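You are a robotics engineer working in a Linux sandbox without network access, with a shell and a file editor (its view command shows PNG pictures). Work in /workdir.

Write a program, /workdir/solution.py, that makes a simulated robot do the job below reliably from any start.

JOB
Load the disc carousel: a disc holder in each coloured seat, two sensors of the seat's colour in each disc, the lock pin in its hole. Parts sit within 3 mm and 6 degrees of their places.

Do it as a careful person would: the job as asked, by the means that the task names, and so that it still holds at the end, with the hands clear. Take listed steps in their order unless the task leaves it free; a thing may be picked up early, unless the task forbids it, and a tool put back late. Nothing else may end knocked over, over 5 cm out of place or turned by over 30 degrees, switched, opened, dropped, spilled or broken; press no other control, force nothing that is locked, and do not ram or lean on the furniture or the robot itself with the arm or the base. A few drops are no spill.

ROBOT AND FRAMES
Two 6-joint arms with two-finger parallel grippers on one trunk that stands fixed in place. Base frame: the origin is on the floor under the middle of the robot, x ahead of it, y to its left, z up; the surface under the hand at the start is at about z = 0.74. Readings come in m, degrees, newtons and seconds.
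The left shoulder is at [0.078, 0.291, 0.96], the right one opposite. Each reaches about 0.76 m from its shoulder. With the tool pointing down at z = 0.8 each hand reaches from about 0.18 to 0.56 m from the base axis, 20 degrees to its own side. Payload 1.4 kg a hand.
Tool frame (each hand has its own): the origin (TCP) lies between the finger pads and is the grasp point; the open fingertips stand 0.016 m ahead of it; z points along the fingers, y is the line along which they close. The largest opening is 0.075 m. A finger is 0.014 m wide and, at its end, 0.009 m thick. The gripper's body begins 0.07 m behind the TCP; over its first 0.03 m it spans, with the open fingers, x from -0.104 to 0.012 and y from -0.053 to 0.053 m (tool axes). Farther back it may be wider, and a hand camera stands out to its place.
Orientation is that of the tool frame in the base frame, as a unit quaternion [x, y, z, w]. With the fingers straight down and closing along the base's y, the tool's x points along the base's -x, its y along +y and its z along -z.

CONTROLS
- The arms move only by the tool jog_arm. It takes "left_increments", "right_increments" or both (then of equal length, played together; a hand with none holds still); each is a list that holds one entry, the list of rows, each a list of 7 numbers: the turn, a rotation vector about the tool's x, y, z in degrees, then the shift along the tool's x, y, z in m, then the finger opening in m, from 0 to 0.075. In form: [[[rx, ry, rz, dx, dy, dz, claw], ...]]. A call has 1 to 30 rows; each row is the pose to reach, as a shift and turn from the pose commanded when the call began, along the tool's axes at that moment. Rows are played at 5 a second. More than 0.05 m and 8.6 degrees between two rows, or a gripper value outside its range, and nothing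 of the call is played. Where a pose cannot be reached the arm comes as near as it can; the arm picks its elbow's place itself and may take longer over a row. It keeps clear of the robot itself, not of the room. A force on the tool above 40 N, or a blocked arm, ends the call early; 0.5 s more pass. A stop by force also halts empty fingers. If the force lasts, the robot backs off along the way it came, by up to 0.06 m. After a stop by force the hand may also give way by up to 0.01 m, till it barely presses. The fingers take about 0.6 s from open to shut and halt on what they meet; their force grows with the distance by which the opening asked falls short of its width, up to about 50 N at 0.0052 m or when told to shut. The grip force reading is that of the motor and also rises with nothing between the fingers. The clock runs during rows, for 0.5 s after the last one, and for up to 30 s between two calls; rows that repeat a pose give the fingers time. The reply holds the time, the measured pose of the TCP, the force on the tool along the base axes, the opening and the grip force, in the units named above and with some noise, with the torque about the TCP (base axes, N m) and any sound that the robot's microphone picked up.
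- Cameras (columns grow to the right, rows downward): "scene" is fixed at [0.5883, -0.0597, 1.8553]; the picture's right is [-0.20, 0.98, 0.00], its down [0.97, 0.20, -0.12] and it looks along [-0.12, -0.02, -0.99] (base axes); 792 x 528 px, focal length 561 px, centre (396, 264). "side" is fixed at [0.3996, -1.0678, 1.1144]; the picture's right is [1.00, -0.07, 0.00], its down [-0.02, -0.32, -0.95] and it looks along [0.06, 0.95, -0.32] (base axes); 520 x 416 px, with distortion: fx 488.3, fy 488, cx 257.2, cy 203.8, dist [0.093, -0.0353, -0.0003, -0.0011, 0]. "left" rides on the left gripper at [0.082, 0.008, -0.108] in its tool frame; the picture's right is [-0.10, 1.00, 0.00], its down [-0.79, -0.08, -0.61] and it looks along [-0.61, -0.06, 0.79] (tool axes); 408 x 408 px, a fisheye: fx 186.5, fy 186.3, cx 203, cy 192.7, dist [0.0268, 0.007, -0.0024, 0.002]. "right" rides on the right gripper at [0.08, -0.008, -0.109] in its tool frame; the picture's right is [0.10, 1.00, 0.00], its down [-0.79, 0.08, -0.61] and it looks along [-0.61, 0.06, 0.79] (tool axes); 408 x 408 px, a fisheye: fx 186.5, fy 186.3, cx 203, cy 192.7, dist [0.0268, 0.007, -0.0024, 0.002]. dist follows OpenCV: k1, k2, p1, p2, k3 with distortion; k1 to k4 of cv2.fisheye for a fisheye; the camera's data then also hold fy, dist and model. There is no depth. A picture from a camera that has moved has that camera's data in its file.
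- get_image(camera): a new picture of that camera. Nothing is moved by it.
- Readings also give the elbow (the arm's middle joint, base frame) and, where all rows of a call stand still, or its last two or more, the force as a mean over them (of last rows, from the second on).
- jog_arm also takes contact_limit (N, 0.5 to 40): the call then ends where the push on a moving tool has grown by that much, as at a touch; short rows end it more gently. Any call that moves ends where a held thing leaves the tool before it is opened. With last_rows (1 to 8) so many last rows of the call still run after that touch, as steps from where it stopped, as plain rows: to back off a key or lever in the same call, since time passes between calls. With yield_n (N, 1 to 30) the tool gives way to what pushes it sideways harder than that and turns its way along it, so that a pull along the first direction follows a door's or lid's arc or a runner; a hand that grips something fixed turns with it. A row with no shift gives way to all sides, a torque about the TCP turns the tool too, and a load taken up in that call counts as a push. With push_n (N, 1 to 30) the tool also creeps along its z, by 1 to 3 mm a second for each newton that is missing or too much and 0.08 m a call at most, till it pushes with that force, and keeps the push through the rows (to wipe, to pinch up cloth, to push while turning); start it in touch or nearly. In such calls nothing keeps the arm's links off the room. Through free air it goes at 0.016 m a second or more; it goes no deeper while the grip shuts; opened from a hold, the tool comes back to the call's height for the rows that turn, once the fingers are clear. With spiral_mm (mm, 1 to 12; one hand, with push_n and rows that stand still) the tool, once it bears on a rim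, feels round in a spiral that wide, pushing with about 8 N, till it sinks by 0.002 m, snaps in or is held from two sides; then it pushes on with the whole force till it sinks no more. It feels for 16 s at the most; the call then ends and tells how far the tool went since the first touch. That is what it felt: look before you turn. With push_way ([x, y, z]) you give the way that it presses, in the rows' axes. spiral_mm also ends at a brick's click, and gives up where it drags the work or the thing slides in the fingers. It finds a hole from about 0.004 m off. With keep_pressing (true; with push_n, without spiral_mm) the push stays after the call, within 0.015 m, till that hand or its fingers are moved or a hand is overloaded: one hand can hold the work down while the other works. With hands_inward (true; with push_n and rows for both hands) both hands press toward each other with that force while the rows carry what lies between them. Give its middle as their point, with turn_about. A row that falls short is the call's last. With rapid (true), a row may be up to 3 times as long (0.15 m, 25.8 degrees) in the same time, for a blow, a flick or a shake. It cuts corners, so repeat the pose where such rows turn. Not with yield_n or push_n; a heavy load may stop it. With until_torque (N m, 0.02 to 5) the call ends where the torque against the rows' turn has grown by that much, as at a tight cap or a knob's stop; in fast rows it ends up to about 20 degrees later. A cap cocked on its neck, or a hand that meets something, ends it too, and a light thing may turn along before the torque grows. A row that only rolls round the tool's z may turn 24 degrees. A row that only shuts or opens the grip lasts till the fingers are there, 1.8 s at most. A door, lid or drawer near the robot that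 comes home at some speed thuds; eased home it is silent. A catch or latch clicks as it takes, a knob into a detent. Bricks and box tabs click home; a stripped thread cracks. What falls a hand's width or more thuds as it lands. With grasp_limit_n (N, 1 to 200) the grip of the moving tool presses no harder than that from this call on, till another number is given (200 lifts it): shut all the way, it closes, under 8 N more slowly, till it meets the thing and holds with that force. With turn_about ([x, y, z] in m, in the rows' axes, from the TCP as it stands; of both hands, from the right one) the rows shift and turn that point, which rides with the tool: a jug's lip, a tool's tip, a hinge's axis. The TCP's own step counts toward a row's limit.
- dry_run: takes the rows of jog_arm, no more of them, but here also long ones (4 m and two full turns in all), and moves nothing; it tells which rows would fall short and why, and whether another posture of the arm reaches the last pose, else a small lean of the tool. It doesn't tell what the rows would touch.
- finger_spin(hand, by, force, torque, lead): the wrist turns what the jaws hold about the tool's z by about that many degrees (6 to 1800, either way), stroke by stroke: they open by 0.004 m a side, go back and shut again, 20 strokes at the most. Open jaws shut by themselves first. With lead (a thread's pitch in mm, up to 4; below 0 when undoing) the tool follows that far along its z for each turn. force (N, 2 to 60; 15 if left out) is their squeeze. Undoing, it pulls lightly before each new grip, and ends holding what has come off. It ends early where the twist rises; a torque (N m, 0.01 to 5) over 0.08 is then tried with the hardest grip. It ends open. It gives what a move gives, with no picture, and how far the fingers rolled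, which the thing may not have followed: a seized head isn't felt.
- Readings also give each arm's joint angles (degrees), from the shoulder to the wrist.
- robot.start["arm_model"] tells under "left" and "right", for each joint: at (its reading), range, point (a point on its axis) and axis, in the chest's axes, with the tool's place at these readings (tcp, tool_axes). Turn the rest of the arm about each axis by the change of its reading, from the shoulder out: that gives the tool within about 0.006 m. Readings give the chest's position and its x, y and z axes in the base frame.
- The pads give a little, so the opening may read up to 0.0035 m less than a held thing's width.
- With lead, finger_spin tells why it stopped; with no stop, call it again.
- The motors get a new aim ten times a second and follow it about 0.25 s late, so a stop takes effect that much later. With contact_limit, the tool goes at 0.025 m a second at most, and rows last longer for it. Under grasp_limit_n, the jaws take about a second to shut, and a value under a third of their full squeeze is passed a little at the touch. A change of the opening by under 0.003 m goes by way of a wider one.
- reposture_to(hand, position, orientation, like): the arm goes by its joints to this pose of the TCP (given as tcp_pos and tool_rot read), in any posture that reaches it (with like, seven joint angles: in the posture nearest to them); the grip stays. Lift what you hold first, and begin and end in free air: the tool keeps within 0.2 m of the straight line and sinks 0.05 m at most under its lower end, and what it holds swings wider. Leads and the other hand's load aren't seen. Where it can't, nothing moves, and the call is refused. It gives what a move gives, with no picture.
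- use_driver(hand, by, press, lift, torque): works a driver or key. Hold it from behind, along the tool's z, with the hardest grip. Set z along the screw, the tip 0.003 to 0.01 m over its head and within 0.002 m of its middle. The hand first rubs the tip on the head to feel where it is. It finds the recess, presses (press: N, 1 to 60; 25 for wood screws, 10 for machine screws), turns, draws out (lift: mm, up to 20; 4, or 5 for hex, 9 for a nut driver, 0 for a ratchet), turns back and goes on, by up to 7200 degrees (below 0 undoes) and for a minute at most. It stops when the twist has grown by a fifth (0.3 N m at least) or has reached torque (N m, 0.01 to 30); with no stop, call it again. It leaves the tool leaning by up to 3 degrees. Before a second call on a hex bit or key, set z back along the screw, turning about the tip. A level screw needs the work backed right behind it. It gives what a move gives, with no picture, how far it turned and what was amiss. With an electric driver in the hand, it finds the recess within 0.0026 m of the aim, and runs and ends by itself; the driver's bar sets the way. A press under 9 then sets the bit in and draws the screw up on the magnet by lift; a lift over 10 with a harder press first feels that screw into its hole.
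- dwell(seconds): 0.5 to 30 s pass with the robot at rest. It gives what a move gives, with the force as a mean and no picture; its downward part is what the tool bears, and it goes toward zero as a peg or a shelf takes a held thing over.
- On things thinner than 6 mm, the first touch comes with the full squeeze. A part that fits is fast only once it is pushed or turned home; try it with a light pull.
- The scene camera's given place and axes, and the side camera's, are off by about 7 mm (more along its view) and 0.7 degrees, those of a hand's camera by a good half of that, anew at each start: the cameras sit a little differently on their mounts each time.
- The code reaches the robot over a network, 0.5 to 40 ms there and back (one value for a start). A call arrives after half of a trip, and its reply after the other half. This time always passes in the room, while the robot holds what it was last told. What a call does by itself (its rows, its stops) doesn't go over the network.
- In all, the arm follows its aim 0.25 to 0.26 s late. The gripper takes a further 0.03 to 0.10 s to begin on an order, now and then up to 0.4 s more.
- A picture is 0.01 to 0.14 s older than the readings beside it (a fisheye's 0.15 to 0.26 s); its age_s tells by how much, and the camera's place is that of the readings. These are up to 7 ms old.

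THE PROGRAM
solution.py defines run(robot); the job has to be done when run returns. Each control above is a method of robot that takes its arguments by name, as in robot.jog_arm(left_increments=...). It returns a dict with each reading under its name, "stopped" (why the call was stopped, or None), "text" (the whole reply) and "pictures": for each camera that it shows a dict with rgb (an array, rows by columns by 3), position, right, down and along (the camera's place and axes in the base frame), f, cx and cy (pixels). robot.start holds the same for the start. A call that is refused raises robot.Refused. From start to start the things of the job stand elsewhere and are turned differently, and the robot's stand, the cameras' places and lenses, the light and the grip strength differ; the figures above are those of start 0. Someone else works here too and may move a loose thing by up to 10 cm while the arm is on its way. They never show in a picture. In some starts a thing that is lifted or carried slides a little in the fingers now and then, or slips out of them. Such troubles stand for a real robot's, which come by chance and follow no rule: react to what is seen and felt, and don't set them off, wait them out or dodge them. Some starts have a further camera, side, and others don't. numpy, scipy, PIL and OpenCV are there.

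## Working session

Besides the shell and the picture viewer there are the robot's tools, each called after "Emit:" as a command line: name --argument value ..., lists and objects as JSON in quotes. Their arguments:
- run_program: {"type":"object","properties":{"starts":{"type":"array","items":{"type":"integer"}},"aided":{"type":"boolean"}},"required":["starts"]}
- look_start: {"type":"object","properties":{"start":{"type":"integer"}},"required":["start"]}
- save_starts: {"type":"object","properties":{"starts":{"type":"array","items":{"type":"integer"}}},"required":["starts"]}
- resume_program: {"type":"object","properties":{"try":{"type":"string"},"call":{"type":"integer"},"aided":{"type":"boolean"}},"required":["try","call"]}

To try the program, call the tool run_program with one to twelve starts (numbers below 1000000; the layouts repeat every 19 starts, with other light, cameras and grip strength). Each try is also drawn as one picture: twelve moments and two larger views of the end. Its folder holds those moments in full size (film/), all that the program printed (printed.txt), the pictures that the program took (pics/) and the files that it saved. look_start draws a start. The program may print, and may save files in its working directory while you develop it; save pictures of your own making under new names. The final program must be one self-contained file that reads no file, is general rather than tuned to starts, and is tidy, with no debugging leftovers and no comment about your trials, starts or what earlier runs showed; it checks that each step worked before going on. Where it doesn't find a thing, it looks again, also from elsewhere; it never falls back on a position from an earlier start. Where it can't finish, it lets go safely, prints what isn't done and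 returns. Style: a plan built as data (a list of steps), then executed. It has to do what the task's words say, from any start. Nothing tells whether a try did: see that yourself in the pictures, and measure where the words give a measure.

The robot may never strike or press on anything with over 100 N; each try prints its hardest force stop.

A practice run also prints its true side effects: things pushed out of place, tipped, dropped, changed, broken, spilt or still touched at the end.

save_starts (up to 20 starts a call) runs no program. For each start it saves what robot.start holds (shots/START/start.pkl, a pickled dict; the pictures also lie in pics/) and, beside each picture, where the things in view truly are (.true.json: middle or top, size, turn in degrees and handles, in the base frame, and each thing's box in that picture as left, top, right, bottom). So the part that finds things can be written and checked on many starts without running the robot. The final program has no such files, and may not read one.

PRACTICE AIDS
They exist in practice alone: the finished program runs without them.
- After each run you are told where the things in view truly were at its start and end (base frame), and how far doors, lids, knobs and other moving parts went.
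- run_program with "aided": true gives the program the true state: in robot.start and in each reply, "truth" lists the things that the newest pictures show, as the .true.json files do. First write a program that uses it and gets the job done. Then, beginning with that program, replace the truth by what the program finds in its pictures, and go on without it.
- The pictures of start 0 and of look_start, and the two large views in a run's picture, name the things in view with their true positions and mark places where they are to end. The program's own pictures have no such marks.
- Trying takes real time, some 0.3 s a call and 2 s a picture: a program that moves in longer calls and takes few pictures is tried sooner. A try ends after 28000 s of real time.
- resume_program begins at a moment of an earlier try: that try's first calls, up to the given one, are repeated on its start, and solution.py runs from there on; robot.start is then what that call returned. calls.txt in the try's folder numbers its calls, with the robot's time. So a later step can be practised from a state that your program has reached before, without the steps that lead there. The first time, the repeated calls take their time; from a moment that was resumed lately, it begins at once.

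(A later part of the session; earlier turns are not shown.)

```bash
cd /workdir && cat src/p3_arm.py
```

```text
# ---------------------------------------------------------------- arms

# With its elbow nearly straight an arm doesn't follow its commands.
LEAST_BEND = 22 * DEG


class Chain:
    """One arm's six joints in the base frame, as its motors read them."""

    JOINTS = [0, 1, 3, 4, 5, 6]
    UPRIGHT = np.array([0, 0, 90, 90, 90, 0]) * DEG

    def __init__(self, start, side):
        model = start["arm_model"][side]
        chest = pose(np.array(start["chest axes"]).T, start["chest position"])
        self.limits = np.radians(model["range"])[self.JOINTS]
        self.first = self.zero = np.radians(model["at"])[self.JOINTS]
        self.points = moved(chest, np.array(model["point"])[self.JOINTS])
        self.axes = unit(np.array(model["axis"])[self.JOINTS]) @ chest[:3, :3].T
        self.tool = chest @ pose(Rotation.from_matrix(np.array(model["tool_axes"]).T).as_matrix(), model["tcp"])
        self.tool, self.points, self.axes = self.links(self.UPRIGHT)
        self.zero = self.UPRIGHT
        self.signs = np.sign(self.axes[range(6), [2, 1, 1, 1, 0, 2]])

    def links(self, joints):
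        """The tool's frame, and each joint's point and axis."""
        frame, points, axes = pose(position=0 * joints[..., :3]), [], []
        for k, (point, axis) in enumerate(zip(self.points, self.axes)):
            points.append(frame[..., :3, :3] @ point + frame[..., :3, 3])
            axes.append(frame[..., :3, :3] @ axis)
            rotation = turn(axis, joints[..., k] - self.zero[k])
            frame = frame @ pose(rotation, point - rotation @ point)
        return frame @ self.tool, np.stack(points, -2), np.stack(axes, -2)

    def forward(self, joints):
        return self.links(joints)[0]

    def solve(self, tool):
        """The joints for tool frames."""
        def planar(vector):
            return vector[..., 0] - 1j * vector[..., 2]

        points = self.points
        rotation = tool[..., :3, :3] @ self.tool[:3, :3].T
        wrist_at_zero = np.r_[points[5, :2], points[4, 2]]
        wrist = tool[..., :3, 3] - rotation @ (self.tool[:3, 3] - wrist_at_zero) - points[0]
        swing = np.arctan2(wrist[..., 1], wrist[..., 0])
        rest = turn(Z, -swing) @ rotation
        pitch = np.arctan2(rest[..., 0, 2], rest[..., 2, 2])
        lean = -np.arcsin(np.clip(rest[..., 1, 2], -1, 1))
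        roll = np.arctan2(rest[..., 1, 0], rest[..., 1, 1])
        span = (np.hypot(wrist[..., 0], wrist[..., 1]) - 1j * wrist[..., 2] - planar(points[1] - points[0])
                - planar(wrist_at_zero - points[3]) * np.exp(1j * pitch))
        upper, fore = planar(points[2] - points[1]), planar(points[3] - points[2])
        bend = np.arccos(np.clip((abs(span) ** 2 - abs(upper) ** 2 - abs(fore) ** 2) / (2 * abs(upper * fore)), -1, 1))
        elbow = bend - np.angle(fore / upper)
        shoulder = np.angle(span / (upper + fore * np.exp(1j * elbow)))
        return self.UPRIGHT + self.signs * np.stack([swing, shoulder, elbow, pitch - shoulder - elbow, lean, roll], -1)

    def weight(self, joints):
        """The torque of the arm's own weight on each joint, roughly."""
        tool, points, axes = self.links(joints)
        centres = [(points[..., k, :] + points[..., k + 1, :]) / 2 for k in (1, 2, 3)]
        centres += [points[..., 5, :], tool[..., :3, :3] @ (-0.044, 0, -0.09) + tool[..., :3, 3]]
        torques = np.zeros(joints.shape)
        for link, (centre, mass) in enumerate(zip(centres, (1.2, 1.0, 0.45, 0.4, 0.6)), 1):
            levers = np.cross(centre[..., None, :] - points, -9.81 * mass * Z)
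            torques += (axes * levers).sum(-1) * (np.arange(6) <= link)
        return torques


class Calibration:
    """Where an arm's camera truly is for given readings, learnt from views of the seats."""

    # Six numbers each: base, joint offsets, sag per N m, play by weight, play by motion, camera.
    MEAN = np.array([[0, 0, 0, 0, 0, 0], [0, 0, 0, 0, 0, 0], [0, 0.05, 0.07, 0.4, 0.65, 0],
                     [0, 0, 0, 0.15, 0.05, 0], [0.14, 0.07, 0.03, 0.03, 0.08, 0.04], [0, 0, 0, 0, 0, 0]]) * DEG
    SPREAD = np.array([[25 * MM, 25 * MM, 8 * MM, 0.3 * DEG, 0.3 * DEG, 2.5 * DEG],
                       np.array([0, 2, 2, 2, 2, 2]) * DEG, np.array([0, 0.05, 0.08, 0.25, 0.4, 0]) * DEG,
                       np.array([0, 0, 0, 0.15, 0.1, 0]) * DEG, np.full(6, 0.05 * DEG),
                       [5 * MM, 5 * MM, 5 * MM, 0.8 * DEG, 0.8 * DEG, 0.8 * DEG]])
    SCATTER = np.array([0.35 * MM] * 3 + [0.07 * DEG] * 3)

    def __init__(self, chain, mount, carousel):
        self.chain, self.mount, self.carousel = chain, mount, carousel
        self.state, self.covariance, self.views = np.zeros(36), np.eye(36), []

    def terms(self, state):
        return np.moveaxis(self.MEAN + self.SPREAD * state.reshape(state.shape[:-1] + (6, 6)), -2, 0)

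    @property
    def play(self):
        return np.maximum(self.terms(self.state)[4], 0.01 * DEG)

    def ends(self, terms):
        """The base frame in the carousel's, and the camera's frame in the tool's."""
        shoulder = pose(position=self.chain.points[0])
        return inverse(self.carousel) @ shoulder @ nudge(terms[0]) @ inverse(shoulder), self.mount @ nudge(terms[5])

    def droop(self, joints, terms):
        weight = self.chain.weight(joints)
        return terms[1] + terms[2] * weight + terms[3] * np.tanh(weight / 0.1)

    def camera(self, joints, slack, state=None):
        terms = self.terms(self.state if state is None else state)
        base, eye = self.ends(terms)
        return base @ self.chain.forward(joints + self.droop(joints, terms) - terms[4] * slack) @ eye

    def joints(self, cameras):
        """The readings for camera frames, and how far they stay from a limit or a straight elbow."""
        terms = self.terms(self.state)
        base, eye = self.ends(terms)
        true = self.chain.solve(inverse(base) @ cameras @ inverse(eye))
        joints = true - self.droop(true - terms[1], terms)
        room = np.minimum(joints - self.chain.limits[:, 0], self.chain.limits[:, 1] - joints).min(-1)
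        return joints, np.minimum(room, (np.minimum(true[..., 2], joints[..., 2]) - LEAST_BEND) / 2)

    def misses(self, joints, slack, cameras):
        """How far the model is from camera frames, and the slopes of that."""
        states = self.state + np.vstack([np.zeros(36), 1e-4 * np.eye(36)])
        misses = steps_of(inverse(cameras) @ self.camera(joints, slack, states[:, None]))
        return misses[0], np.moveaxis(misses[1:] - misses[0], 0, -1) / 1e-4

    def spread(self, joints, slack):
        """The square root of the camera frame's covariance."""
        slopes = self.misses(joints[None], slack[None], self.camera(joints, slack)[None])[1][0]
        return np.linalg.cholesky(slopes @ self.covariance @ slopes.T + np.diag((1.5 * self.SCATTER) ** 2))

    def learn(self, joints, slack, camera, information):
        noise = np.linalg.inv(information + np.eye(6)) + np.diag(self.SCATTER ** 2)
        self.views.append((joints, slack, camera, np.linalg.inv(np.linalg.cholesky(noise))))
        joints, slack, cameras, whiten = map(np.array, zip(*self.views))
        for _ in range(3):
            misses, slopes = self.misses(joints, slack, cameras)
            misses, slopes = (whiten @ misses[..., None])[..., 0], whiten @ slopes
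            trust = np.ones(len(misses))
            if len(misses) > 6:
                trust = (1 + (misses ** 2).sum(1) / 25) ** -0.5
            misses, slopes = (misses * trust[:, None]).ravel(), (slopes * trust[:, None, None]).reshape(-1, 36)
            self.covariance = np.linalg.inv(slopes.T @ slopes + np.eye(36))
            self.state = self.state - self.covariance @ (slopes.T @ misses + self.state)


# The height at which a hand crosses the table, and its greatest distance from the shoulder then.
CRUISE, SWING = 0.18, 0.5


class Arm:
    """One arm with its gripper and camera. Its tool frames are true ones, in the carousel's frame."""

    # A moving joint trails its command by FRICTION, give or take JUMP. On turning back,
    # that changes by STICK for each degree.
    FRICTION = np.array([0.25, 0.8, 0.22, 0.36, 0.5, 0.44]) * DEG
    JUMP = np.array([0.03, 0.17, 0.15, 0.17, 0.22, 0.12]) * DEG
    STICK = np.array([1.2, 8.0, 3.0, 4.0, 5.0, 5.0])
    # A joint at rest starts to move at about this lead, and a small step errs by STEP_ERROR.
    BREAKAWAY = np.array([0.39, 1.1, 0.52, 0.52, 0.6, 0.5]) * DEG
    STEP_ERROR = np.array([0.06, 0.14, 0.16, 0.12, 0.09, 0.09]) * DEG
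    SUBSETS = np.indices((2,) * 6).reshape(6, -1).T

    def __init__(self, robot, side):
        self.robot, self.side = robot, side
        self.outward = 1 if side == "left" else -1
        self.chain = Chain(robot.start, side)
        self.joints = self.command = self.chain.first
        self.slack, self.breakaway = np.zeros(6), np.array([self.BREAKAWAY] * 2)
        self.opening, self.width = WIDEST, robot.start[side + "_width"]
        self.mount = inverse(self.chain.forward(self.joints)) @ camera_pose(robot.start["pictures"][side])
        self.model = Calibration(self.chain, self.mount, standing(0, 0, TABLE_HEIGHT))
        self.trim, self.bound_for, self.parked, self.held = np.eye(4), np.eye(4), False, None

    @property
    def tool(self):
        return self.trim @ self.model.camera(self.joints, self.slack) @ inverse(self.mount)

    @property
    def holding(self):
        return self.held is not None and self.width > 4 * MM

    @property
    def base(self):
        return inverse(self.model.carousel) @ pose(position=self.model.terms(self.model.state)[0][:3])

    @property
    def shoulder(self):
        return moved(self.base, self.chain.points[:1])[0]

    def reach(self, tools):
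        """The joints for tool frames, and their margins."""
        return self.model.joints(inverse(self.trim) @ tools @ self.mount)

    def solids(self):
        """The whole arm, generously, as convex solids."""
        tool, points, _ = self.chain.links(self.joints)
        cube = box_points((-65,) * 3, (65,) * 3, (2, 2, 2))
        links = [np.vstack([points[a] + cube, points[b] + cube]) for a, b in ((0, 2), (2, 3), (3, 5))]
        hand = moved(tool, box_points((-130, -80, -150), (130, 80, 40), (2, 2, 2)))
        return [moved(self.base, solid) for solid in links + [hand]]

    def note(self, joints):
        self.slack = np.clip(self.slack + (joints - self.joints) / self.model.play, -1, 1)
        self.joints = joints

    def read(self, reply):
        """Take the joints from a reply: its angles, refined by its finer reading of the tool."""
        joints = np.radians(reply[self.side + "_joint angles"])[Chain.JOINTS]
        told = pose(Rotation.from_quat(reply[self.side + "_tool_rot"]).as_matrix(), reply[self.side + "_tcp_pos"])
        misses = steps_of(inverse(told) @ self.chain.forward(joints + np.vstack([np.zeros(6), 1e-6 * np.eye(6)])))
        misses = misses / np.array([0.06 * MM] * 3 + [0.05 * DEG] * 3)
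        slopes = (misses[1:] - misses[0]) / 1e-6
        self.note(joints - np.linalg.solve(slopes @ slopes.T + np.eye(6) / (0.04 * DEG) ** 2, slopes @ misses[0]))
        self.width = reply[self.side + "_width"]

    def send(self, commands):
        """Play joint commands, a row each, with more rows between those that lie far apart."""
        rows, commands = [], np.clip(commands, *(self.chain.limits + (DEG / 2, -DEG / 2)).T)
        commands[:, 2] = np.maximum(commands[:, 2], LEAST_BEND - 2 * DEG)
        for start, end in zip([self.command, *commands], commands):
            for count in range(1, 200):
                frames = self.chain.forward(np.linspace(start, end, count + 1))
                steps = steps_of(inverse(frames[:-1]) @ frames[1:])
                if max(np.linalg.norm(steps[:, :3], axis=1).max() / 0.04,
                       np.linalg.norm(steps[:, 3:], axis=1).max() / (8.2 * DEG),
                       np.abs(end - start)[:3].max() / count / (6 * DEG)) < 1:
                    break
            rows.extend(np.linspace(start, end, count + 1)[1:])
        for first in range(0, len(rows), 30):
            batch = np.array(rows[first:first + 30])
            steps = steps_of(inverse(self.chain.forward(self.command)) @ self.chain.forward(batch))
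            table = np.c_[steps[:, 3:] / DEG, steps[:, :3], np.full(len(batch), self.opening)]
            reply = self.robot.jog_arm(**{self.side + "_increments": [table.tolist()]})
            self.command = batch[-1]
            self.read(reply)
            if reply["stopped"] or any(name.startswith(self.side + " hand out of reach") for name in reply):
                astray, self.command = np.abs(self.command - self.joints).max() > 3 * DEG, self.joints
                self.rest()
                if reply["stopped"] or astray:
                    raise Trouble(f"the {self.side} arm was stopped: {reply['stopped'] or 'out of reach'}")
        return reply

    def rest(self):
        """Make the arm's aim the place where it is; rows only ever tell it changes of its aim."""
        tool = self.chain.forward(self.joints)
        try:
            reply = self.robot.reposture_to(hand=self.side, position=tool[:3, 3].tolist(),
                                            orientation=Rotation.from_matrix(tool[:3, :3]).as_quat().tolist(),
                                            like=np.insert(self.joints / DEG, 2, 0).tolist())
        except self.robot.Refused:
            return
        self.command = self.joints
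        self.read(reply)
        if reply["stopped"]:
            self.command = self.joints

    def follow(self, path):
        """Move along joint waypoints, leading each joint by its play and its friction."""
        play, most = self.model.play, self.FRICTION + 2 * self.JUMP
        joints, slack, lag, commands = self.joints, self.slack, np.clip(self.command - self.joints, -most, most), []
        for goal in path:
            travel = goal - (joints - play * slack)
            moving = np.abs(travel) > self.JUMP / 2
            slack = np.where(moving, np.sign(travel), slack)
            step = np.where(moving, goal + play * slack - joints, 0)
            limit = np.maximum(self.FRICTION, np.sign(step) * lag - np.abs(step) / 2)
            lag = np.where(moving, np.clip(lag + self.STICK * step, -limit, limit), lag)
            joints = joints + step
            commands.append(joints + lag)
        return self.send(commands + commands[-1:])

    def line(self, goal, step=7 * MM):
        """Move the tool straight to a frame, by about one step a row."""
        start = self.tool
        change = steps_of(inverse(start) @ goal)
        count = max(1, round(np.linalg.norm(change[:3]) / step))
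        path, margins = self.reach(start @ nudge(np.arange(1, count + 1)[:, None] / count * change))
        if margins.min() < -DEG:
            raise Trouble(f"the {self.side} arm can't reach")
        return self.follow(path)

    def within_reach(self, tool, pull=0.0, margin=2 * DEG):
        """The frame itself or, tilted or drawn towards the shoulder, the nearest that can be reached."""
        outward = unit((tool[:3, 3] - self.shoulder) * (1, 1, 0))
        tilts, pulls = [grid.ravel() for grid in np.meshgrid(np.arange(-24, 31) * DEG, np.linspace(0, pull, 21))]
        frames = pose(turn(np.cross(outward, Z), tilts) @ tool[:3, :3], tool[:3, 3] - pulls[:, None] * outward)
        lack = np.maximum(margin - self.reach(frames)[1], 0)
        return frames[np.argmin(np.abs(tilts) + 5 * pulls + 20 * lack)]

    def travel(self, goal):
        """Rise, swing over everything and come down to a frame."""
        def upright(frame):
            rise, heights = CRUISE - frame[2, 3], 3 * MM * np.arange(1, 9) ** 2
            heights = [*heights[heights < rise], max(rise, 0)]
            return [frame] + [self.within_reach(lifted(frame, height), height / 3, min(height * 3, 4 * DEG)) for height in heights]

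        up, (down, margins) = self.reach(np.array(upright(self.tool)))[0], self.reach(np.array(upright(goal)))
        self.bound_for = goal
        if margins.min() < -DEG:
            raise Trouble(f"the {self.side} arm can't reach")
        count = int(np.abs(down[-1] - up[-1]).max() / (20 * DEG)) + 2
        over = []
        for joints in np.linspace(up[-1], down[-1], count + 1)[1:-1]:
            frame = self.model.camera(joints, np.zeros(6)) @ inverse(self.mount)
            frame = lifted(frame, max(CRUISE - frame[2, 3], 0))
            offset = (frame[:3, 3] - self.shoulder) * (1, 1, 0)
            frame[:3, 3] -= unit(offset) * max(np.linalg.norm(offset) - SWING, 0)
            over.append(self.reach(self.within_reach(frame, 0.05, 4 * DEG))[0])
        self.parked = False
        self.follow([*up[1:], up[-1], *over, down[-1], *down[::-1]])
        self.rest()

    def station(self, position, turned=0.0, tilt=0.0):
        """A frame to look or wait from, near a position, turned from the shoulder's bearing."""
        offset = (position - self.shoulder)[:2]
        bearing, distance = np.arctan2(offset[1], offset[0]), np.linalg.norm(offset)
        place = self.shoulder[:2] + offset * np.clip(distance, 0.28, 0.58) / distance
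        return self.within_reach(pose(pointing(bearing + turned, tilt), (*place, position[2])), 0.15, 4 * DEG)

    def park(self):
        if not self.parked:
            aside = self.model.carousel[:3, :3].T @ (0.12, 0.26 * self.outward, 0)
            self.travel(self.station(self.shoulder * (1, 1, 0) + aside + 0.23 * Z))
            self.parked = True

    def miss(self, goal, point=PAD):
        """How far a point of the tool is from where it is at a frame."""
        return (moved(self.tool, point[None]) - moved(goal, point[None]))[0]

    def inch(self, steps, rows=1):
        """Turn joints by small steps: a short lead breaks their friction, then all are left at ease."""
        start, way = self.joints, np.sign(steps)
        end = start + steps + self.model.play * (way - self.slack) * np.abs(way)
        lead = way * self.breakaway[(way > 0).astype(int), range(6)]
        self.send([*(np.linspace(start, end, rows + 1)[1:] + lead), end + lead, end])
        return (end - self.joints) * way

    def slopes(self, goal, point):
        """How far a point of the tool and its axes are from a goal, and how each joint changes that."""
        probes = self.joints - self.model.play * self.slack + np.vstack([np.zeros(6), 1e-5 * np.eye(6)])
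        tools = self.trim @ self.model.camera(probes, 0) @ inverse(self.mount)
        misses = np.c_[moved(tools, point[None])[:, 0] - moved(goal, point[None]),
                       steps_of(tools @ inverse(goal))[:, 3:]]
        return misses[0], (misses[1:] - misses[0]) / 1e-5

    def dip(self, drop, point=PAD):
        """Lower a point of the tool by the shoulder alone: its arc is exact, as the other joints stick."""
        self.inch(np.eye(6)[1] * -drop / self.slopes(self.tool, point)[1][1, 2], rows=2)

    def settle(self, goal, leeway, point=PAD, over=0.0, rounds=8):
        """Bring a point of the tool to its goal, within a leeway aside, in height and in angle.

        With over, it stays that high over the goal, at the place from which a dip leads there.
        Every joint that moves adds its own error, so as few are moved as will do.
        """
        leeway = np.repeat(leeway, (2, 1, 3))
        for _ in range(rounds):
            miss, slopes = self.slopes(goal, point)
            if over:
                arc = slopes[1] / slopes[1, 2] - np.eye(6)[2]
                miss, slopes = miss - miss[2] * arc - over * np.eye(6)[2], slopes - slopes[:, 2:3] * arc
            miss, slopes = miss / leeway, slopes / leeway
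            if max(np.linalg.norm(miss[:2]), abs(miss[2]), np.linalg.norm(miss[3:])) < 1:
                return True
            steps = -miss @ np.linalg.pinv(self.SUBSETS[1:, :, None] * slopes)
            steps /= np.maximum(np.abs(steps).max(1, keepdims=True) / (1.5 * DEG), 1)
            errors = (self.STEP_ERROR ** 2 * self.SUBSETS[1:] + (steps / 6) ** 2) @ (slopes ** 2).sum(1)
            step = (steps * self.SUBSETS[1:])[(((miss + steps @ slopes) ** 2).sum(1) + errors).argmin()]
            shortfalls = self.inch(step)
            learnt = self.breakaway + np.array([step < 0, step > 0]) * shortfalls / 4
            self.breakaway = np.clip(learnt, 0.4 * self.BREAKAWAY, 2 * self.BREAKAWAY)
        return False

    def press(self, drop, shake=0.0):
        """Press straight down; shaking to and fro lets a part slip off a ledge."""
        sways = turn(Z, np.arange(9) * 160 * DEG) @ (shake * X) if shake else np.zeros((0, 3))
        offsets = np.vstack([-drop / 2 * Z, np.repeat(sways, 2, 0) - drop * Z, -drop * Z])
        self.follow(self.reach(pose(position=offsets) @ self.tool)[0])

    def grip(self, opening):
        self.opening = float(np.clip(opening, 0, WIDEST))
        return self.send([self.command])

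    def look(self, fitted):
        """Take a picture, and fit the camera's frame to the seats that show in it."""
        self.send([self.joints] * 2)
        picture = self.robot.get_image(camera=self.side)["pictures"][self.side]
        view = View(picture, self.model.camera(self.joints, self.slack))
        spread = self.model.spread(self.joints, self.slack)
        tool = view.frame @ inverse(self.mount)
        view.hidden = view.border | cv2.dilate(view.cover(hand_solids(tool, self.width)), np.ones((3, 3)))
        view.hidden |= view.cover(moved(self.base, np.array(TRUNK_TILES)))
        hidden = view.hidden | view.cover([part.solid for part in fitted])
        if self.held:
            hidden |= view.cover([moved(tool, self.held.solid)])
        guess, reaches = view.frame, (4, 3, 2, 1.5)
        if len(self.model.views) < 4:
            view.frame = guess = inverse(find_seats(view, (0, 0), (0.2, 0.2), [0.0])) @ guess
            reaches = (10, 8, 6) + reaches
        sight = (view, hidden, lambda steps: inverse(guess @ nudge(steps)), seat_edges)
        fit = fit_edges([sight], spread, reaches)
        view.located = fit.matched > 25 and fit.share > 0.55
        if view.located:
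            view.frame = guess @ nudge(fit.steps)
            self.model.learn(self.joints, self.slack, view.frame, fit.information)
        else:
            view.frame = self.model.camera(self.joints, self.slack)
        self.trim = view.frame @ inverse(self.model.camera(self.joints, self.slack))
        view.width, view.fit = self.width, fit
        return view

    def find_fingers(self, views):
        """Fit the camera's place on the hand to the fingers' outline."""
        sights = [(view, view.border, lambda steps: inverse(self.model.mount @ nudge(steps)),
                   lambda eye, view=view: finger_edges(view.width)) for view in views]
        fit = fit_edges(sights, np.array([5 * MM] * 3 + [0.3 * DEG] * 3), (14, 10, 7, 5, 3, 2, 1.5))
        if fit.share < 0.5:
            raise Trouble(f"the {self.side} camera doesn't show the fingers")
        self.mount = self.model.mount @ nudge(fit.steps)
        return fit
```

```bash
cd /workdir && cat src/p4_plan.py
```

```text
# ---------------------------------------------------------------- choosing grasps and ways

HEADINGS = np.arange(24) * 15 * DEG
TILTS = np.array([-40, -32, -24, -16, -8, 0, 8, 16, 22, 28, 33, 37, 41, 45, 50]) * DEG
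HOVER, SPARE, DETOUR, ROUGH_COST, DRAG_COST = 35 * MM, 7 * MM, 2.0, 2.0, 7.0
STEEP = -np.cos(56 * DEG)
SEATED_TOP = PLATE_TOP + DISC_HEIGHT

# The tool's frame in the part's, the part's width there, and how little the grasp is liked.
Grasp = namedtuple("Grasp", "frame width cost square")
# How far the fingers may be rolled and turned on a sensor, which they square up as they shut.
Skew = namedtuple("Skew", "turn widening cost")
SKEWS = [Skew(pose(turn(Z, yaw * DEG) @ turn(Y, roll * DEG)), (abs(roll) / 8 + abs(yaw) / 4) * MM,
              3 * bool(roll or yaw) + (abs(roll) + abs(yaw)) / 12)
         for yaw in (0, -16, 16) for roll in (0, -12, 12, -24, 24)]
# One carry: who takes which part, how, and to which frame; the last one ends in the part's place.
Leg = namedtuple("Leg", "arm part grasp skew goal last cost")


def pad_at(height, tilt):
    """Where the pads are when the tips of tilted fingers are as low as for upright pads at some height."""
    tip, edge = FINGER_ROOM[0, 0] - PAD[2], FINGER_ROOM[0, 1]
    return (height - tip + tip * np.cos(tilt) + edge * abs(np.sin(tilt))) * Z


def square_holds(kind, heading, tilt):
    """Where the pads may take a standing part squarely from a heading: point, width there, and cost."""
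    across, (thin, wide), centre = abs(np.sin(heading)), 2 * kind.head.half, pad_at(kind.grip_height, tilt)
    if kind is PIN_KIND:
        return [(centre, wide, 0.0)]
    if kind is DISC_KIND:
        short = wide / 2 - DISC.flat if across > 0.999 else 0
        return [(centre - short / 2 * X + up * MM * Z, wide - short, up) for up in (0, 3) if short or across < 0.72]
    if across > 0.999:
        return [(centre + MM * (along * Y + up * Z), thin, (abs(along) + up) / 6) for along in (-7, 0, 7) for up in (0, 7)]
    return [(centre + 6 * MM * Z, wide, 1.0)] if across < 0.001 else []


def rough_holds(kind, heading, tilt):
    """Holds askew or off the middle, which only do for carrying a hemmed-in part to a free spot."""
    (ahead, aside, _), holds = turn(Z, heading).T, []
    alongs, ups = ((-9, 0, 9), (0, 3)) if kind is DISC_KIND else ((-5, 0, 5), (-4, 7 * (kind is SENSOR_KIND)))
    for up in ups:
        span = (kind.bulk if up < 0 else kind.head).points @ aside[:2]
        centre = pad_at(kind.grip_height + up * MM, tilt) + (span.max() + span.min()) / 2 * aside
        centre -= 6 * MM * np.sin(tilt) * ahead * (kind is DISC_KIND)
        holds += [(centre + along * MM * ahead, np.round(np.ptp(span), 3), ROUGH_COST + 2 * (along / alongs[-1]) ** 2)
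                  for along in alongs]
    return holds


def standing_grasps(holds, headings):
    return {kind: [Grasp(pose(axes, point - axes @ PAD), width, cost + (tilt / (28 * DEG)) ** 2, holds is square_holds)
                   for heading in headings for tilt, axes in zip(TILTS, pointing(heading, TILTS))
                   for point, width, cost in holds(kind, heading, tilt)] for kind in KINDS}


def stray_grasps(kind):
    """Grasps from all round for a part that doesn't stand, those from above its head first."""
    tilts, grasps = np.arange(36) * 10 * DEG, []
    for heading in HEADINGS[::6 if kind is SENSOR_KIND else 3]:
        across = turn(Z, heading) @ Y
        span = kind.head.points @ across[:2]
        centre = head_of(kind) + 2 * MM * Z + (span.max() + span.min()) / 2 * across
        grasps += [(axes, centre, np.round(np.ptp(span), 3), 0) for axes in pointing(heading, tilts)]
    for side in (-90 * DEG, 90 * DEG):
        grasps += [(axes, kind.height / 2 * Z, kind.height, 1) for axes in turn(X, side) @ pointing(0, tilts)]
    grasps = [Grasp(pose(axes, centre - axes @ (PAD + back * MM * Z)), width, cost + (back / 8) ** 2, True)
              for axes, centre, width, cost in grasps for back in (0, 4, 8, 12)]
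    return sorted(grasps, key=lambda grasp: grasp.frame[2, 2])


GRASPS, ROUGH_GRASPS = standing_grasps(square_holds, HEADINGS), standing_grasps(rough_holds, np.arange(48) * 7.5 * DEG)
STRAY_GRASPS = {kind: stray_grasps(kind) for kind in KINDS}


def touches(part):
    """Ways to set the shut fingertips on top of a part."""
    top, (tip, edge) = np.r_[part.solid.mean(0)[:2], part.top], FINGER_ROOM[0, :2]
    offsets = [(0 * X, 0)] + [(offset, 1) for offset in turn(Z, HEADINGS[::3]) @ X * 0.65 * part.kind.head.half.max()]
    return [Grasp(inverse(part.frame) @ pose(axes, top + offset - axes @ (edge * np.sign(tilt), 0, tip)),
                  0.0, cost + (tilt / (28 * DEG)) ** 2, False)
            for tilt in TILTS[3:-1] for axes in pointing(HEADINGS, tilt) for offset, cost in offsets]


def skewed(grasp, skew):
    """A grasp as it is before the fingers shut."""
    pad = pose(position=moved(grasp.frame, PAD[None])[0])
    allowed = grasp.width < 15 * MM or not skew.cost
    return Grasp(pad @ skew.turn @ inverse(pad) @ grasp.frame, grasp.width + skew.widening,
                 grasp.cost + skew.cost if allowed else np.inf, grasp.square)


def twins(kind, frame):
    """The frames in which a part looks the same as in the given one."""
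    yaws = {DISC_KIND: HEADINGS[:1], SENSOR_KIND: HEADINGS[::12], PIN_KIND: HEADINGS}[kind]
    return frame @ pose(turn(Z, yaws))


def nearest_twin(kind, frame, other):
    frames = twins(kind, frame)
    return frames[(frames[:, :3, :3] * other[:3, :3]).sum((1, 2)).argmax()]


def narrowness(gaps):
    """The cost of the hand's gaps from things."""
    return np.where(gaps > -2 * MM, shortfall(gaps, 12 * MM, 7 * MM) + shortfall(gaps, 5 * MM, 1.8 * MM), np.inf)


def frames_of(grasps):
    return np.array([grasp.frame for grasp in grasps])


def attitudes_for(part):
    """How a part may be set down on its way: standing if it stands, and else on one of its sides."""
    sides = HEADINGS[::3 if part.kind is DISC_KIND else 6]
    return [np.eye(3)] if part.upright else turn(Y, 90 * DEG) @ turn(Z, sides)


def poor_sight(part, eyes):
    """The cost of seeing a part at a flat angle, or only past the carousel's edge."""
    rays = unit(eyes - part.head)
    passing = part.head + rays / np.maximum(rays[:, 2:], 0.05) * max(SEATED_TOP - part.head[2], 0)
    return shortfall(rays[:, 2], 0.6, 0.3) + 1.5 * (PLATE.gap(passing) < 0) * (part.head[2] < PLATE_TOP)


class Planner:
    """Chooses arm, grasp and way for a part, clear of everything else."""

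    def __init__(self, arms, backdrop):
        self.arms, self.backdrop, self.failures = arms, backdrop, []

    def card(self, y):
        """The x at which the instruction card stands, for some y."""
        return np.interp(y, *self.backdrop, left=9, right=9)

    def gaps(self, arm, tools, opening, parts):
        """How far the hand stays from table and card, from things, and from the trunk, at some tool frames."""
        opening, obstacles = min(opening, WIDEST), STATION + [part.obstacle for part in parts]
        points = moved(tools, hand_points(opening, arm.mount))
        x, y, z = np.moveaxis(points, -1, 0)
        card = 0.87 * (self.card(y) - x + np.minimum(z, 0.3) / 1.8)
        return np.array([np.minimum(z + 6 * MM, card).min(1),
                         np.minimum(least_gaps(points, obstacles), finger_gaps(tools, opening, obstacles)),
                         trunk_gaps(arm.chain.forward(arm.reach(tools)[0]), arm.chain.points[1]) - 5 * MM])

    def clearance(self, arm, tool, opening, parts):
        return self.gaps(arm, tool[None], opening, parts).min()

    def costs(self, arm, frames, grasps, parts, exactness=1.0):
        """For each frame of a part and each grasp: the cost of the arm being there.

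        A nearly straight arm is unsteady, which matters the more, the more exact it has to be.
        """
        tools = frames[:, None] @ frames_of(grasps)
        joints, margins = arm.reach(tools)
        margins = np.minimum(margins, arm.reach(lifted(tools, exactness * 12 * MM))[1])
        widths = np.array([grasp.width for grasp in grasps])
        costs = (shortfall(margins, 10 * DEG, 7 * DEG) + shortfall(joints[..., 2], 42 * DEG, 8 * DEG)
                 + exactness * shortfall(joints[..., 2], 58 * DEG, 30 * DEG))
        costs[(margins < 2 * DEG) | (tools[..., 2, 2] > STEEP)] = np.inf
        for failed in [tool for other, tool in self.failures if other is arm]:
            near = np.linalg.norm((tools - failed)[..., :2, 3], axis=-1) < 30 * MM
            costs += 5 * near * np.exp(-np.linalg.norm((tools - failed)[..., :3, :3], axis=(-2, -1)) / 0.5)
        sight, trunk = np.linspace(arm.mount[:3, 3], PAD, 14)[:9], Obstacle(TRUNK, arm.base, TRUNK_TOP - TABLE_HEIGHT)
        for width in set(widths):
            chosen = np.isfinite(costs) & (widths == width)
            if chosen.any():
                gaps = self.gaps(arm, tools[chosen], width + SPARE, parts)
                blindness = shortfall(least_gaps(moved(tools[chosen], sight), [trunk]), 14 * MM, 7 * MM)
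                costs[chosen] += narrowness(gaps).sum(0) + np.minimum(blindness, 10)
        return costs

    def take_costs(self, part, grasps, others):
        """For each arm and grasp: the cost of picking a part up."""
        tools = part.frame @ frames_of(grasps)
        costs = np.array([self.costs(arm, part.frame[None], grasps, others)[0]
                          + poor_sight(part, (tools @ arm.mount)[:, :3, 3]) for arm in self.arms])
        return costs + [grasp.cost for grasp in grasps]

    def takes(self, part, others):
        """Grasps for a part, the square ones first; for each arm and grasp the least cost, and the skew for that."""
        grasps, rough = (GRASPS if part.upright else STRAY_GRASPS)[part.kind], ROUGH_GRASPS[part.kind]
        costs = [self.take_costs(part, grasps, others)]
        if part.kind is SENSOR_KIND and part.upright and costs[0].min() > SKEWS[1].cost:
            costs += [self.take_costs(part, [skewed(grasp, skew) for grasp in grasps], others) for skew in SKEWS[1:]]
        costs, skews = np.min(costs, 0), np.argmin(costs, 0)
        if part.upright and costs.min() > ROUGH_COST + DETOUR:
            grasps, costs = grasps + rough, np.c_[costs, self.take_costs(part, rough, others)]
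        return grasps, costs, np.pad(skews, ((0, 0), (0, len(grasps) - skews.shape[1])))

    def room(self, points, obstacles):
        """How far points of the table are from some obstacles, from the card and from the near edge."""
        gaps = [section.gap(moved(inverse(frame), points)) for section, frame, _ in obstacles]
        return np.min([*gaps, self.card(points[:, 1]) - points[:, 0], points[:, 0] - NEAR_EDGE], 0)

    def spots(self, arms, kind, attitude, others):
        """Frames at free places on the table, by place and yaw, in which a part may be set down."""
        grid = box_points((-120, -300, 0), (240, 300, 0), (25, 41, 1))
        gaps = self.room(grid, STATION + [other.obstacle for other in others])
        gaps -= (kind.bulk if attitude[2, 2] > 0.5 else kind.fallen).half.max()
        stretch = np.array([np.linalg.norm((grid - arm.shoulder)[:, :2], axis=1) for arm in arms])
        merit = np.minimum(gaps, 45 * MM) * 3 - np.maximum(np.abs(stretch - 0.36).max(0), 0.06)
        merit[gaps < 10 * MM] = -np.inf
        spots = []
        while len(spots) < 6 and np.isfinite(merit.max()):
            spots.append(grid[merit.argmax()])
            merit[np.linalg.norm(grid - spots[-1], axis=1) < 40 * MM] = -np.inf
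        return pose(turn(Z, HEADINGS), np.reshape(spots, (-1, 1, 3))) @ resting(kind, attitude)

    def parkings(self, leg, parts):
        """Frames in which a held part may be set down again, the best first, and last where it was."""
        spots = np.concatenate([self.spots([leg.arm], leg.part.kind, attitude, parts) for attitude in attitudes_for(leg.part)])
        costs = np.array([self.costs(leg.arm, frames, [leg.grasp], parts)[:, 0] for frames in spots])
        return [spots[k, costs[k].argmin()] for k in np.argsort(costs.min(1))[:3] if costs[k].min() < np.inf] + [leg.part.frame]

    def legs(self, part, goal, parts, detour=DETOUR, later=()):
        """Ways to carry a part on: to its goal, or else to a spot from which that is easier.

        For a part that doesn't stand, the goal is to stand on the table.
        The later parts will be on the carousel by the time a part is fetched from its spot.
        """
        kind, others = part.kind, [other for other in parts if other is not part]
        grasps, takes, skews = self.takes(part, others)
        finals = [grasp for grasp in grasps if grasp.square and grasp.frame[2, 2] < STEEP]
        goals = [twins(kind, goal) if part.upright else np.concatenate(self.spots([arm], kind, np.eye(3), others)[:3])
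                 for arm in self.arms]
        puts = np.array([self.costs(arm, frames, finals, others, 3.0 if part.upright else 1.0)
                         for arm, frames in zip(self.arms, goals)])
        direct = takes[:, None, :len(finals)] + puts
        a, g, k = np.unravel_index(direct.argmin(), direct.shape)
        legs = [Leg(self.arms[a], part, grasps[k], SKEWS[skews[a, k]], goals[a][g], part.upright, direct.min())]
        onward = puts.min(1) + [grasp.cost for grasp in finals]
        bounds = takes.min(1)[:, None] + onward.min(1) + detour
        for (a, b), attitude in product(sorted(np.ndindex(2, 2), key=lambda pair: bounds[pair]), attitudes_for(part)):
            if bounds[a, b] >= min(leg.cost for leg in legs):
                break
            tools = resting(kind, attitude) @ frames_of(grasps)
            lowest = moved(tools, hand_points(SPARE, self.arms[a].mount))[..., 2].min(1)
            low = np.where(tools[:, 2, 2] < STEEP, narrowness(lowest + 6 * MM), np.inf)
            firsts, seconds = np.argsort(takes[a] + low)[:16], np.argsort(onward[b] + low[:len(finals)])[:16]
            for frames in self.spots([self.arms[a], self.arms[b]], kind, attitude, others):
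                down = self.costs(self.arms[a], frames, [grasps[k] for k in firsts], others)
                up = self.costs(self.arms[b], frames, [grasps[k] for k in seconds], others + list(later))
                total = takes[a, firsts] + down + (up + onward[b, seconds]).min(1)[:, None] + detour
                y, k = np.unravel_index(total.argmin(), total.shape)
                legs.append(Leg(self.arms[a], part, grasps[firsts[k]], SKEWS[skews[a, firsts[k]]],
                                frames[y], False, total.min()))
        return [leg for leg in legs if np.isfinite(leg.cost)]

    def drags(self, part, parts, detour):
        """Ways to draw a part over the table, also from under the plate, to where it is easier to take."""
        others, grasps, legs = [other for other in parts if other is not part], touches(part), []
        starts, size = self.take_costs(part, grasps, others), part.obstacle.section.half.max()
        tall = part.top > PLATE_BOTTOM
        for heading, length in product(HEADINGS, (50 * MM, 85 * MM)):
            path = pose(position=np.linspace(0, length, 6)[:, None] * (turn(Z, heading) @ X))
            gaps = self.room((path @ part.obstacle.frame)[:, :3, 3], (STATION if tall else FURNITURE) + [other.obstacle for other in others]) - size
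            if gaps.min() > min(gaps[0] - MM, 5 * MM) and gaps[-1] > 10 * MM:
                end = Part(part.colour, path[-1] @ part.frame)
                after = self.takes(Part(part.colour, path[-2] @ part.frame), others)[1].min() + detour + DRAG_COST * (1 + 3 * tall)
                for arm, costs in zip(self.arms, starts):
                    best = np.argsort(costs)[:24]
                    way = self.costs(arm, path @ part.frame, [grasps[k] for k in best], others)
                    costs = costs[best] + way.max(0) - np.minimum(way[0], 99) + after + 10 * length
                    legs.append(Leg(arm, part, grasps[best[costs.argmin()]], SKEWS[0], end.frame, False, costs.min()))
        return [leg for leg in legs if np.isfinite(leg.cost)]
```

```bash
cd /workdir && sed -n '684,722p' runs/032_start35/log.txt | cut -c1-420; grep -n -i -B2 -A12 "trunk" src/p1_shapes.py
```

```text
 815 STEP yellow sensor in the outer slot loose 2
 815  TAKE right yel[-158.6 -264.0 29.0]150/0.71 ROUGH tilt -32 w [24.0] pad [-4.3 -2.5 35.3] skew [0. 0.] cost 19.4 last False
 816 TEXT {'right hand out of reach, approached as far as the arm can': "row 25 (row 25: the arm would meet the robot's body; short by 0.02 m and 0.0 degrees)"}
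 817 TROUBLE the right arm was stopped: out of reach
 817  TAKE right yel[-158.6 -264.0 29.0]150/0.71 ROUGH tilt -32 w [24.0] pad [-4.3 -2.5 35.3] skew [0. 0.] cost 26.4 last False
 818 TEXT {'right hand out of reach, approached as far as the arm can': "row 11 (row 11: the arm would meet the robot's body; short by 0.019 m and 0.0 degrees)"}
 819 TROUBLE the right arm was stopped: out of reach
 819  TAKE right yel[-158.6 -264.0 29.0]150/0.71 ROUGH tilt -16 w [28.0] pad [-4.3 -2.5 23.6] skew [0. 0.] cost 31.1 last False
 820 TEXT {'right hand out of reach, approached as far as the arm can': "row 12 (row 12: the arm would meet the robot's body; short by 0.009 m and 0.0 degrees)"}
 821 TROUBLE the right arm was stopped: out of reach
 821  TAKE right yel[-158.6 -264.0 29.0]150/0.71 ROUGH tilt -24 w [28.0] pad [-4.6 -1.9 24.0] skew [0. 0.] cost 37.0 last False
 822 TEXT {'right hand out of reach, approached as far as the arm can': "row 11 (row 11: the arm would meet the robot's body; short by 0.01 m and 0.0 degrees)"}
 823 TROUBLE the right arm was stopped: out of reach
 823  TAKE right yel[-158.6 -264.0 29.0]150/0.71 ROUGH tilt -32 w [24.0] pad [-4.3 -2.5 35.3] skew [0. 0.] cost 42.6 last False
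 824 TEXT {'right hand out of reach, approached as far as the arm can': "row 11 (row 11: the arm would meet the robot's body; short by 0.019 m and 0.0 degrees)"}
 825 TROUBLE the right arm was stopped: out of reach
 825  TAKE right yel[-158.6 -264.0 29.0]150/0.71 ROUGH tilt -16 w [28.0] pad [-4.3 -2.5 23.6] skew [0. 0.] cost 47.3 last False
 826 TEXT {'right hand out of reach, approached as far as the arm can': "row 12 (row 12: the arm would meet the robot's body; short by 0.01 m and 0.0 degrees)"}
 827 TROUBLE the right arm was stopped: out of reach
 827  TAKE right yel[-158.6 -264.0 29.0]150/0.71 ROUGH tilt -32 w [25.0] pad [-4.6 -1.9 35.3] skew [0. 0.] cost 52.4 last False
 828 TEXT {'right hand out of reach, approached as far as the arm can': "row 13 (row 13: the arm would meet the robot's body; short by 0.02 m and 0.0 degrees)"}
 829 TROUBLE the right arm was stopped: out of reach
 829  TAKE right yel[-158.6 -264.0 29.0]150/0.71 ROUGH tilt -16 w [28.0] pad [-4.6 -1.9 23.6] skew [0. 0.] cost 58.3 last False
 830 TEXT {'right hand out of reach, approached as far as the arm can': "row 12 (row 12: the arm would meet the robot's body; short by 0.01 m and 0.0 degrees)"}
 831 TROUBLE the right arm was stopped: out of reach
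 831  TAKE right yel[-158.6 -264.0 29.0]150/0.71 ROUGH tilt -24 w [28.0] pad [-4.3 -2.5 24.0] skew [0. 0.] cost 63.4 last False
 832 TEXT {'right hand out of reach, approached as far as the arm can': "row 10 (row 10: the arm would meet the robot's body; short by 0.01 m and 0.0 degrees)"}
 833 TROUBLE the right arm was stopped: out of reach
 833  TAKE right yel[-158.6 -264.0 29.0]150/0.71 ROUGH tilt -32 w [25.0] pad [-4.6 -1.9 35.3] skew [0. 0.] cost 68.6 last False
 834 TEXT {'right hand out of reach, approached as far as the arm can': "row 11 (row 11: the arm would meet the robot's body; short by 0.023 m and 0.0 degrees)"}
 835 TROUBLE the right arm was stopped: out of reach
 835  TAKE right yel[-158.6 -264.0 29.0]150/0.71 ROUGH tilt -8 w [28.0] pad [-4.6 -1.9 22.9] skew [0. 0.] cost 72.4 last False
 836 TEXT {'right hand out of reach, approached as far as the arm can': "row 16 (row 16: the arm would meet the robot's body; short by 0.012 m and 0.0 degrees)"}
 837 TROUBLE the right arm was stopped: out of reach
 837  TAKE right yel[-158.6 -264.0 29.0]150/0.71 ROUGH tilt -32 w [24.0] pad [-4.3 -2.5 35.3] skew [0. 0.] cost 77.7 last False
 838 TEXT {'right hand out of reach, approached as far as the arm can': "row 16 (row 16: the arm would meet the robot's body; short by 0.018 m and 0.0 degrees)"}
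 839 TROUBLE the right arm was stopped: out of reach
 839 GAVE UP ['ora[-50.2 -484.8 33.8]0/0.96', 'yel[-158.6 -264.0 29.0]150/0.71']
 843   look r True 216 1.01 tip moved [0.8 -0.5 -0.1] q [27, 39, 69, 69, 89, -1]
251-HAND_BALLS = MM * np.array([[x, side * y, z, radius] for side in (1, -1) for x, y, z, radius in (
252-    (1, 47, -12, 35), (0, 55, -52, 36), (-88, 53, -54, 38), (-57, 14, -57, 76), (-33, 0, -135, 77), (93, 10, -125, 31))])
253:TRUNK_CENTRE, TRUNK_HALF, SHOULDER_RADIUS = np.array([0, 0, 0.825]), np.array([0.14, 0.42, 0.025]), 50 * MM
254-# That plate as the cameras see it, and its front in tiles, with a margin.
255:TRUNK, TRUNK_TOP = Section(163, 437), 0.859
256:TRUNK_TILES = [box_points((x - 40, y, 859), (x, y + 25, 859), (2, 2, 1)) for x in (92, 132, 172) for y in range(-450, 450, 25)]
257-
258-
259:def trunk_gaps(tools, shoulder):
260-    """For each of some tool frames in the base frame: how much nearer the robot lets it come."""
261-    centres = moved(tools, HAND_BALLS[:, :3])
262:    beyond = np.abs(centres - TRUNK_CENTRE) - TRUNK_HALF
263-    plate = np.linalg.norm(np.maximum(beyond, 0), axis=-1) + np.minimum(beyond.max(-1), 0)
264-    joint = np.linalg.norm(centres - shoulder, axis=-1) - SHOULDER_RADIUS
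265-    return (np.minimum(plate, joint) - HAND_BALLS[:, 3]).min(-1)
266-
267-
268-@dataclass(eq=False)
269-class Part:
270-    colour: str
271-    frame: np.ndarray
272-    error: float = np.inf
273-    match: float = 0.0
274-    view: object = None
```

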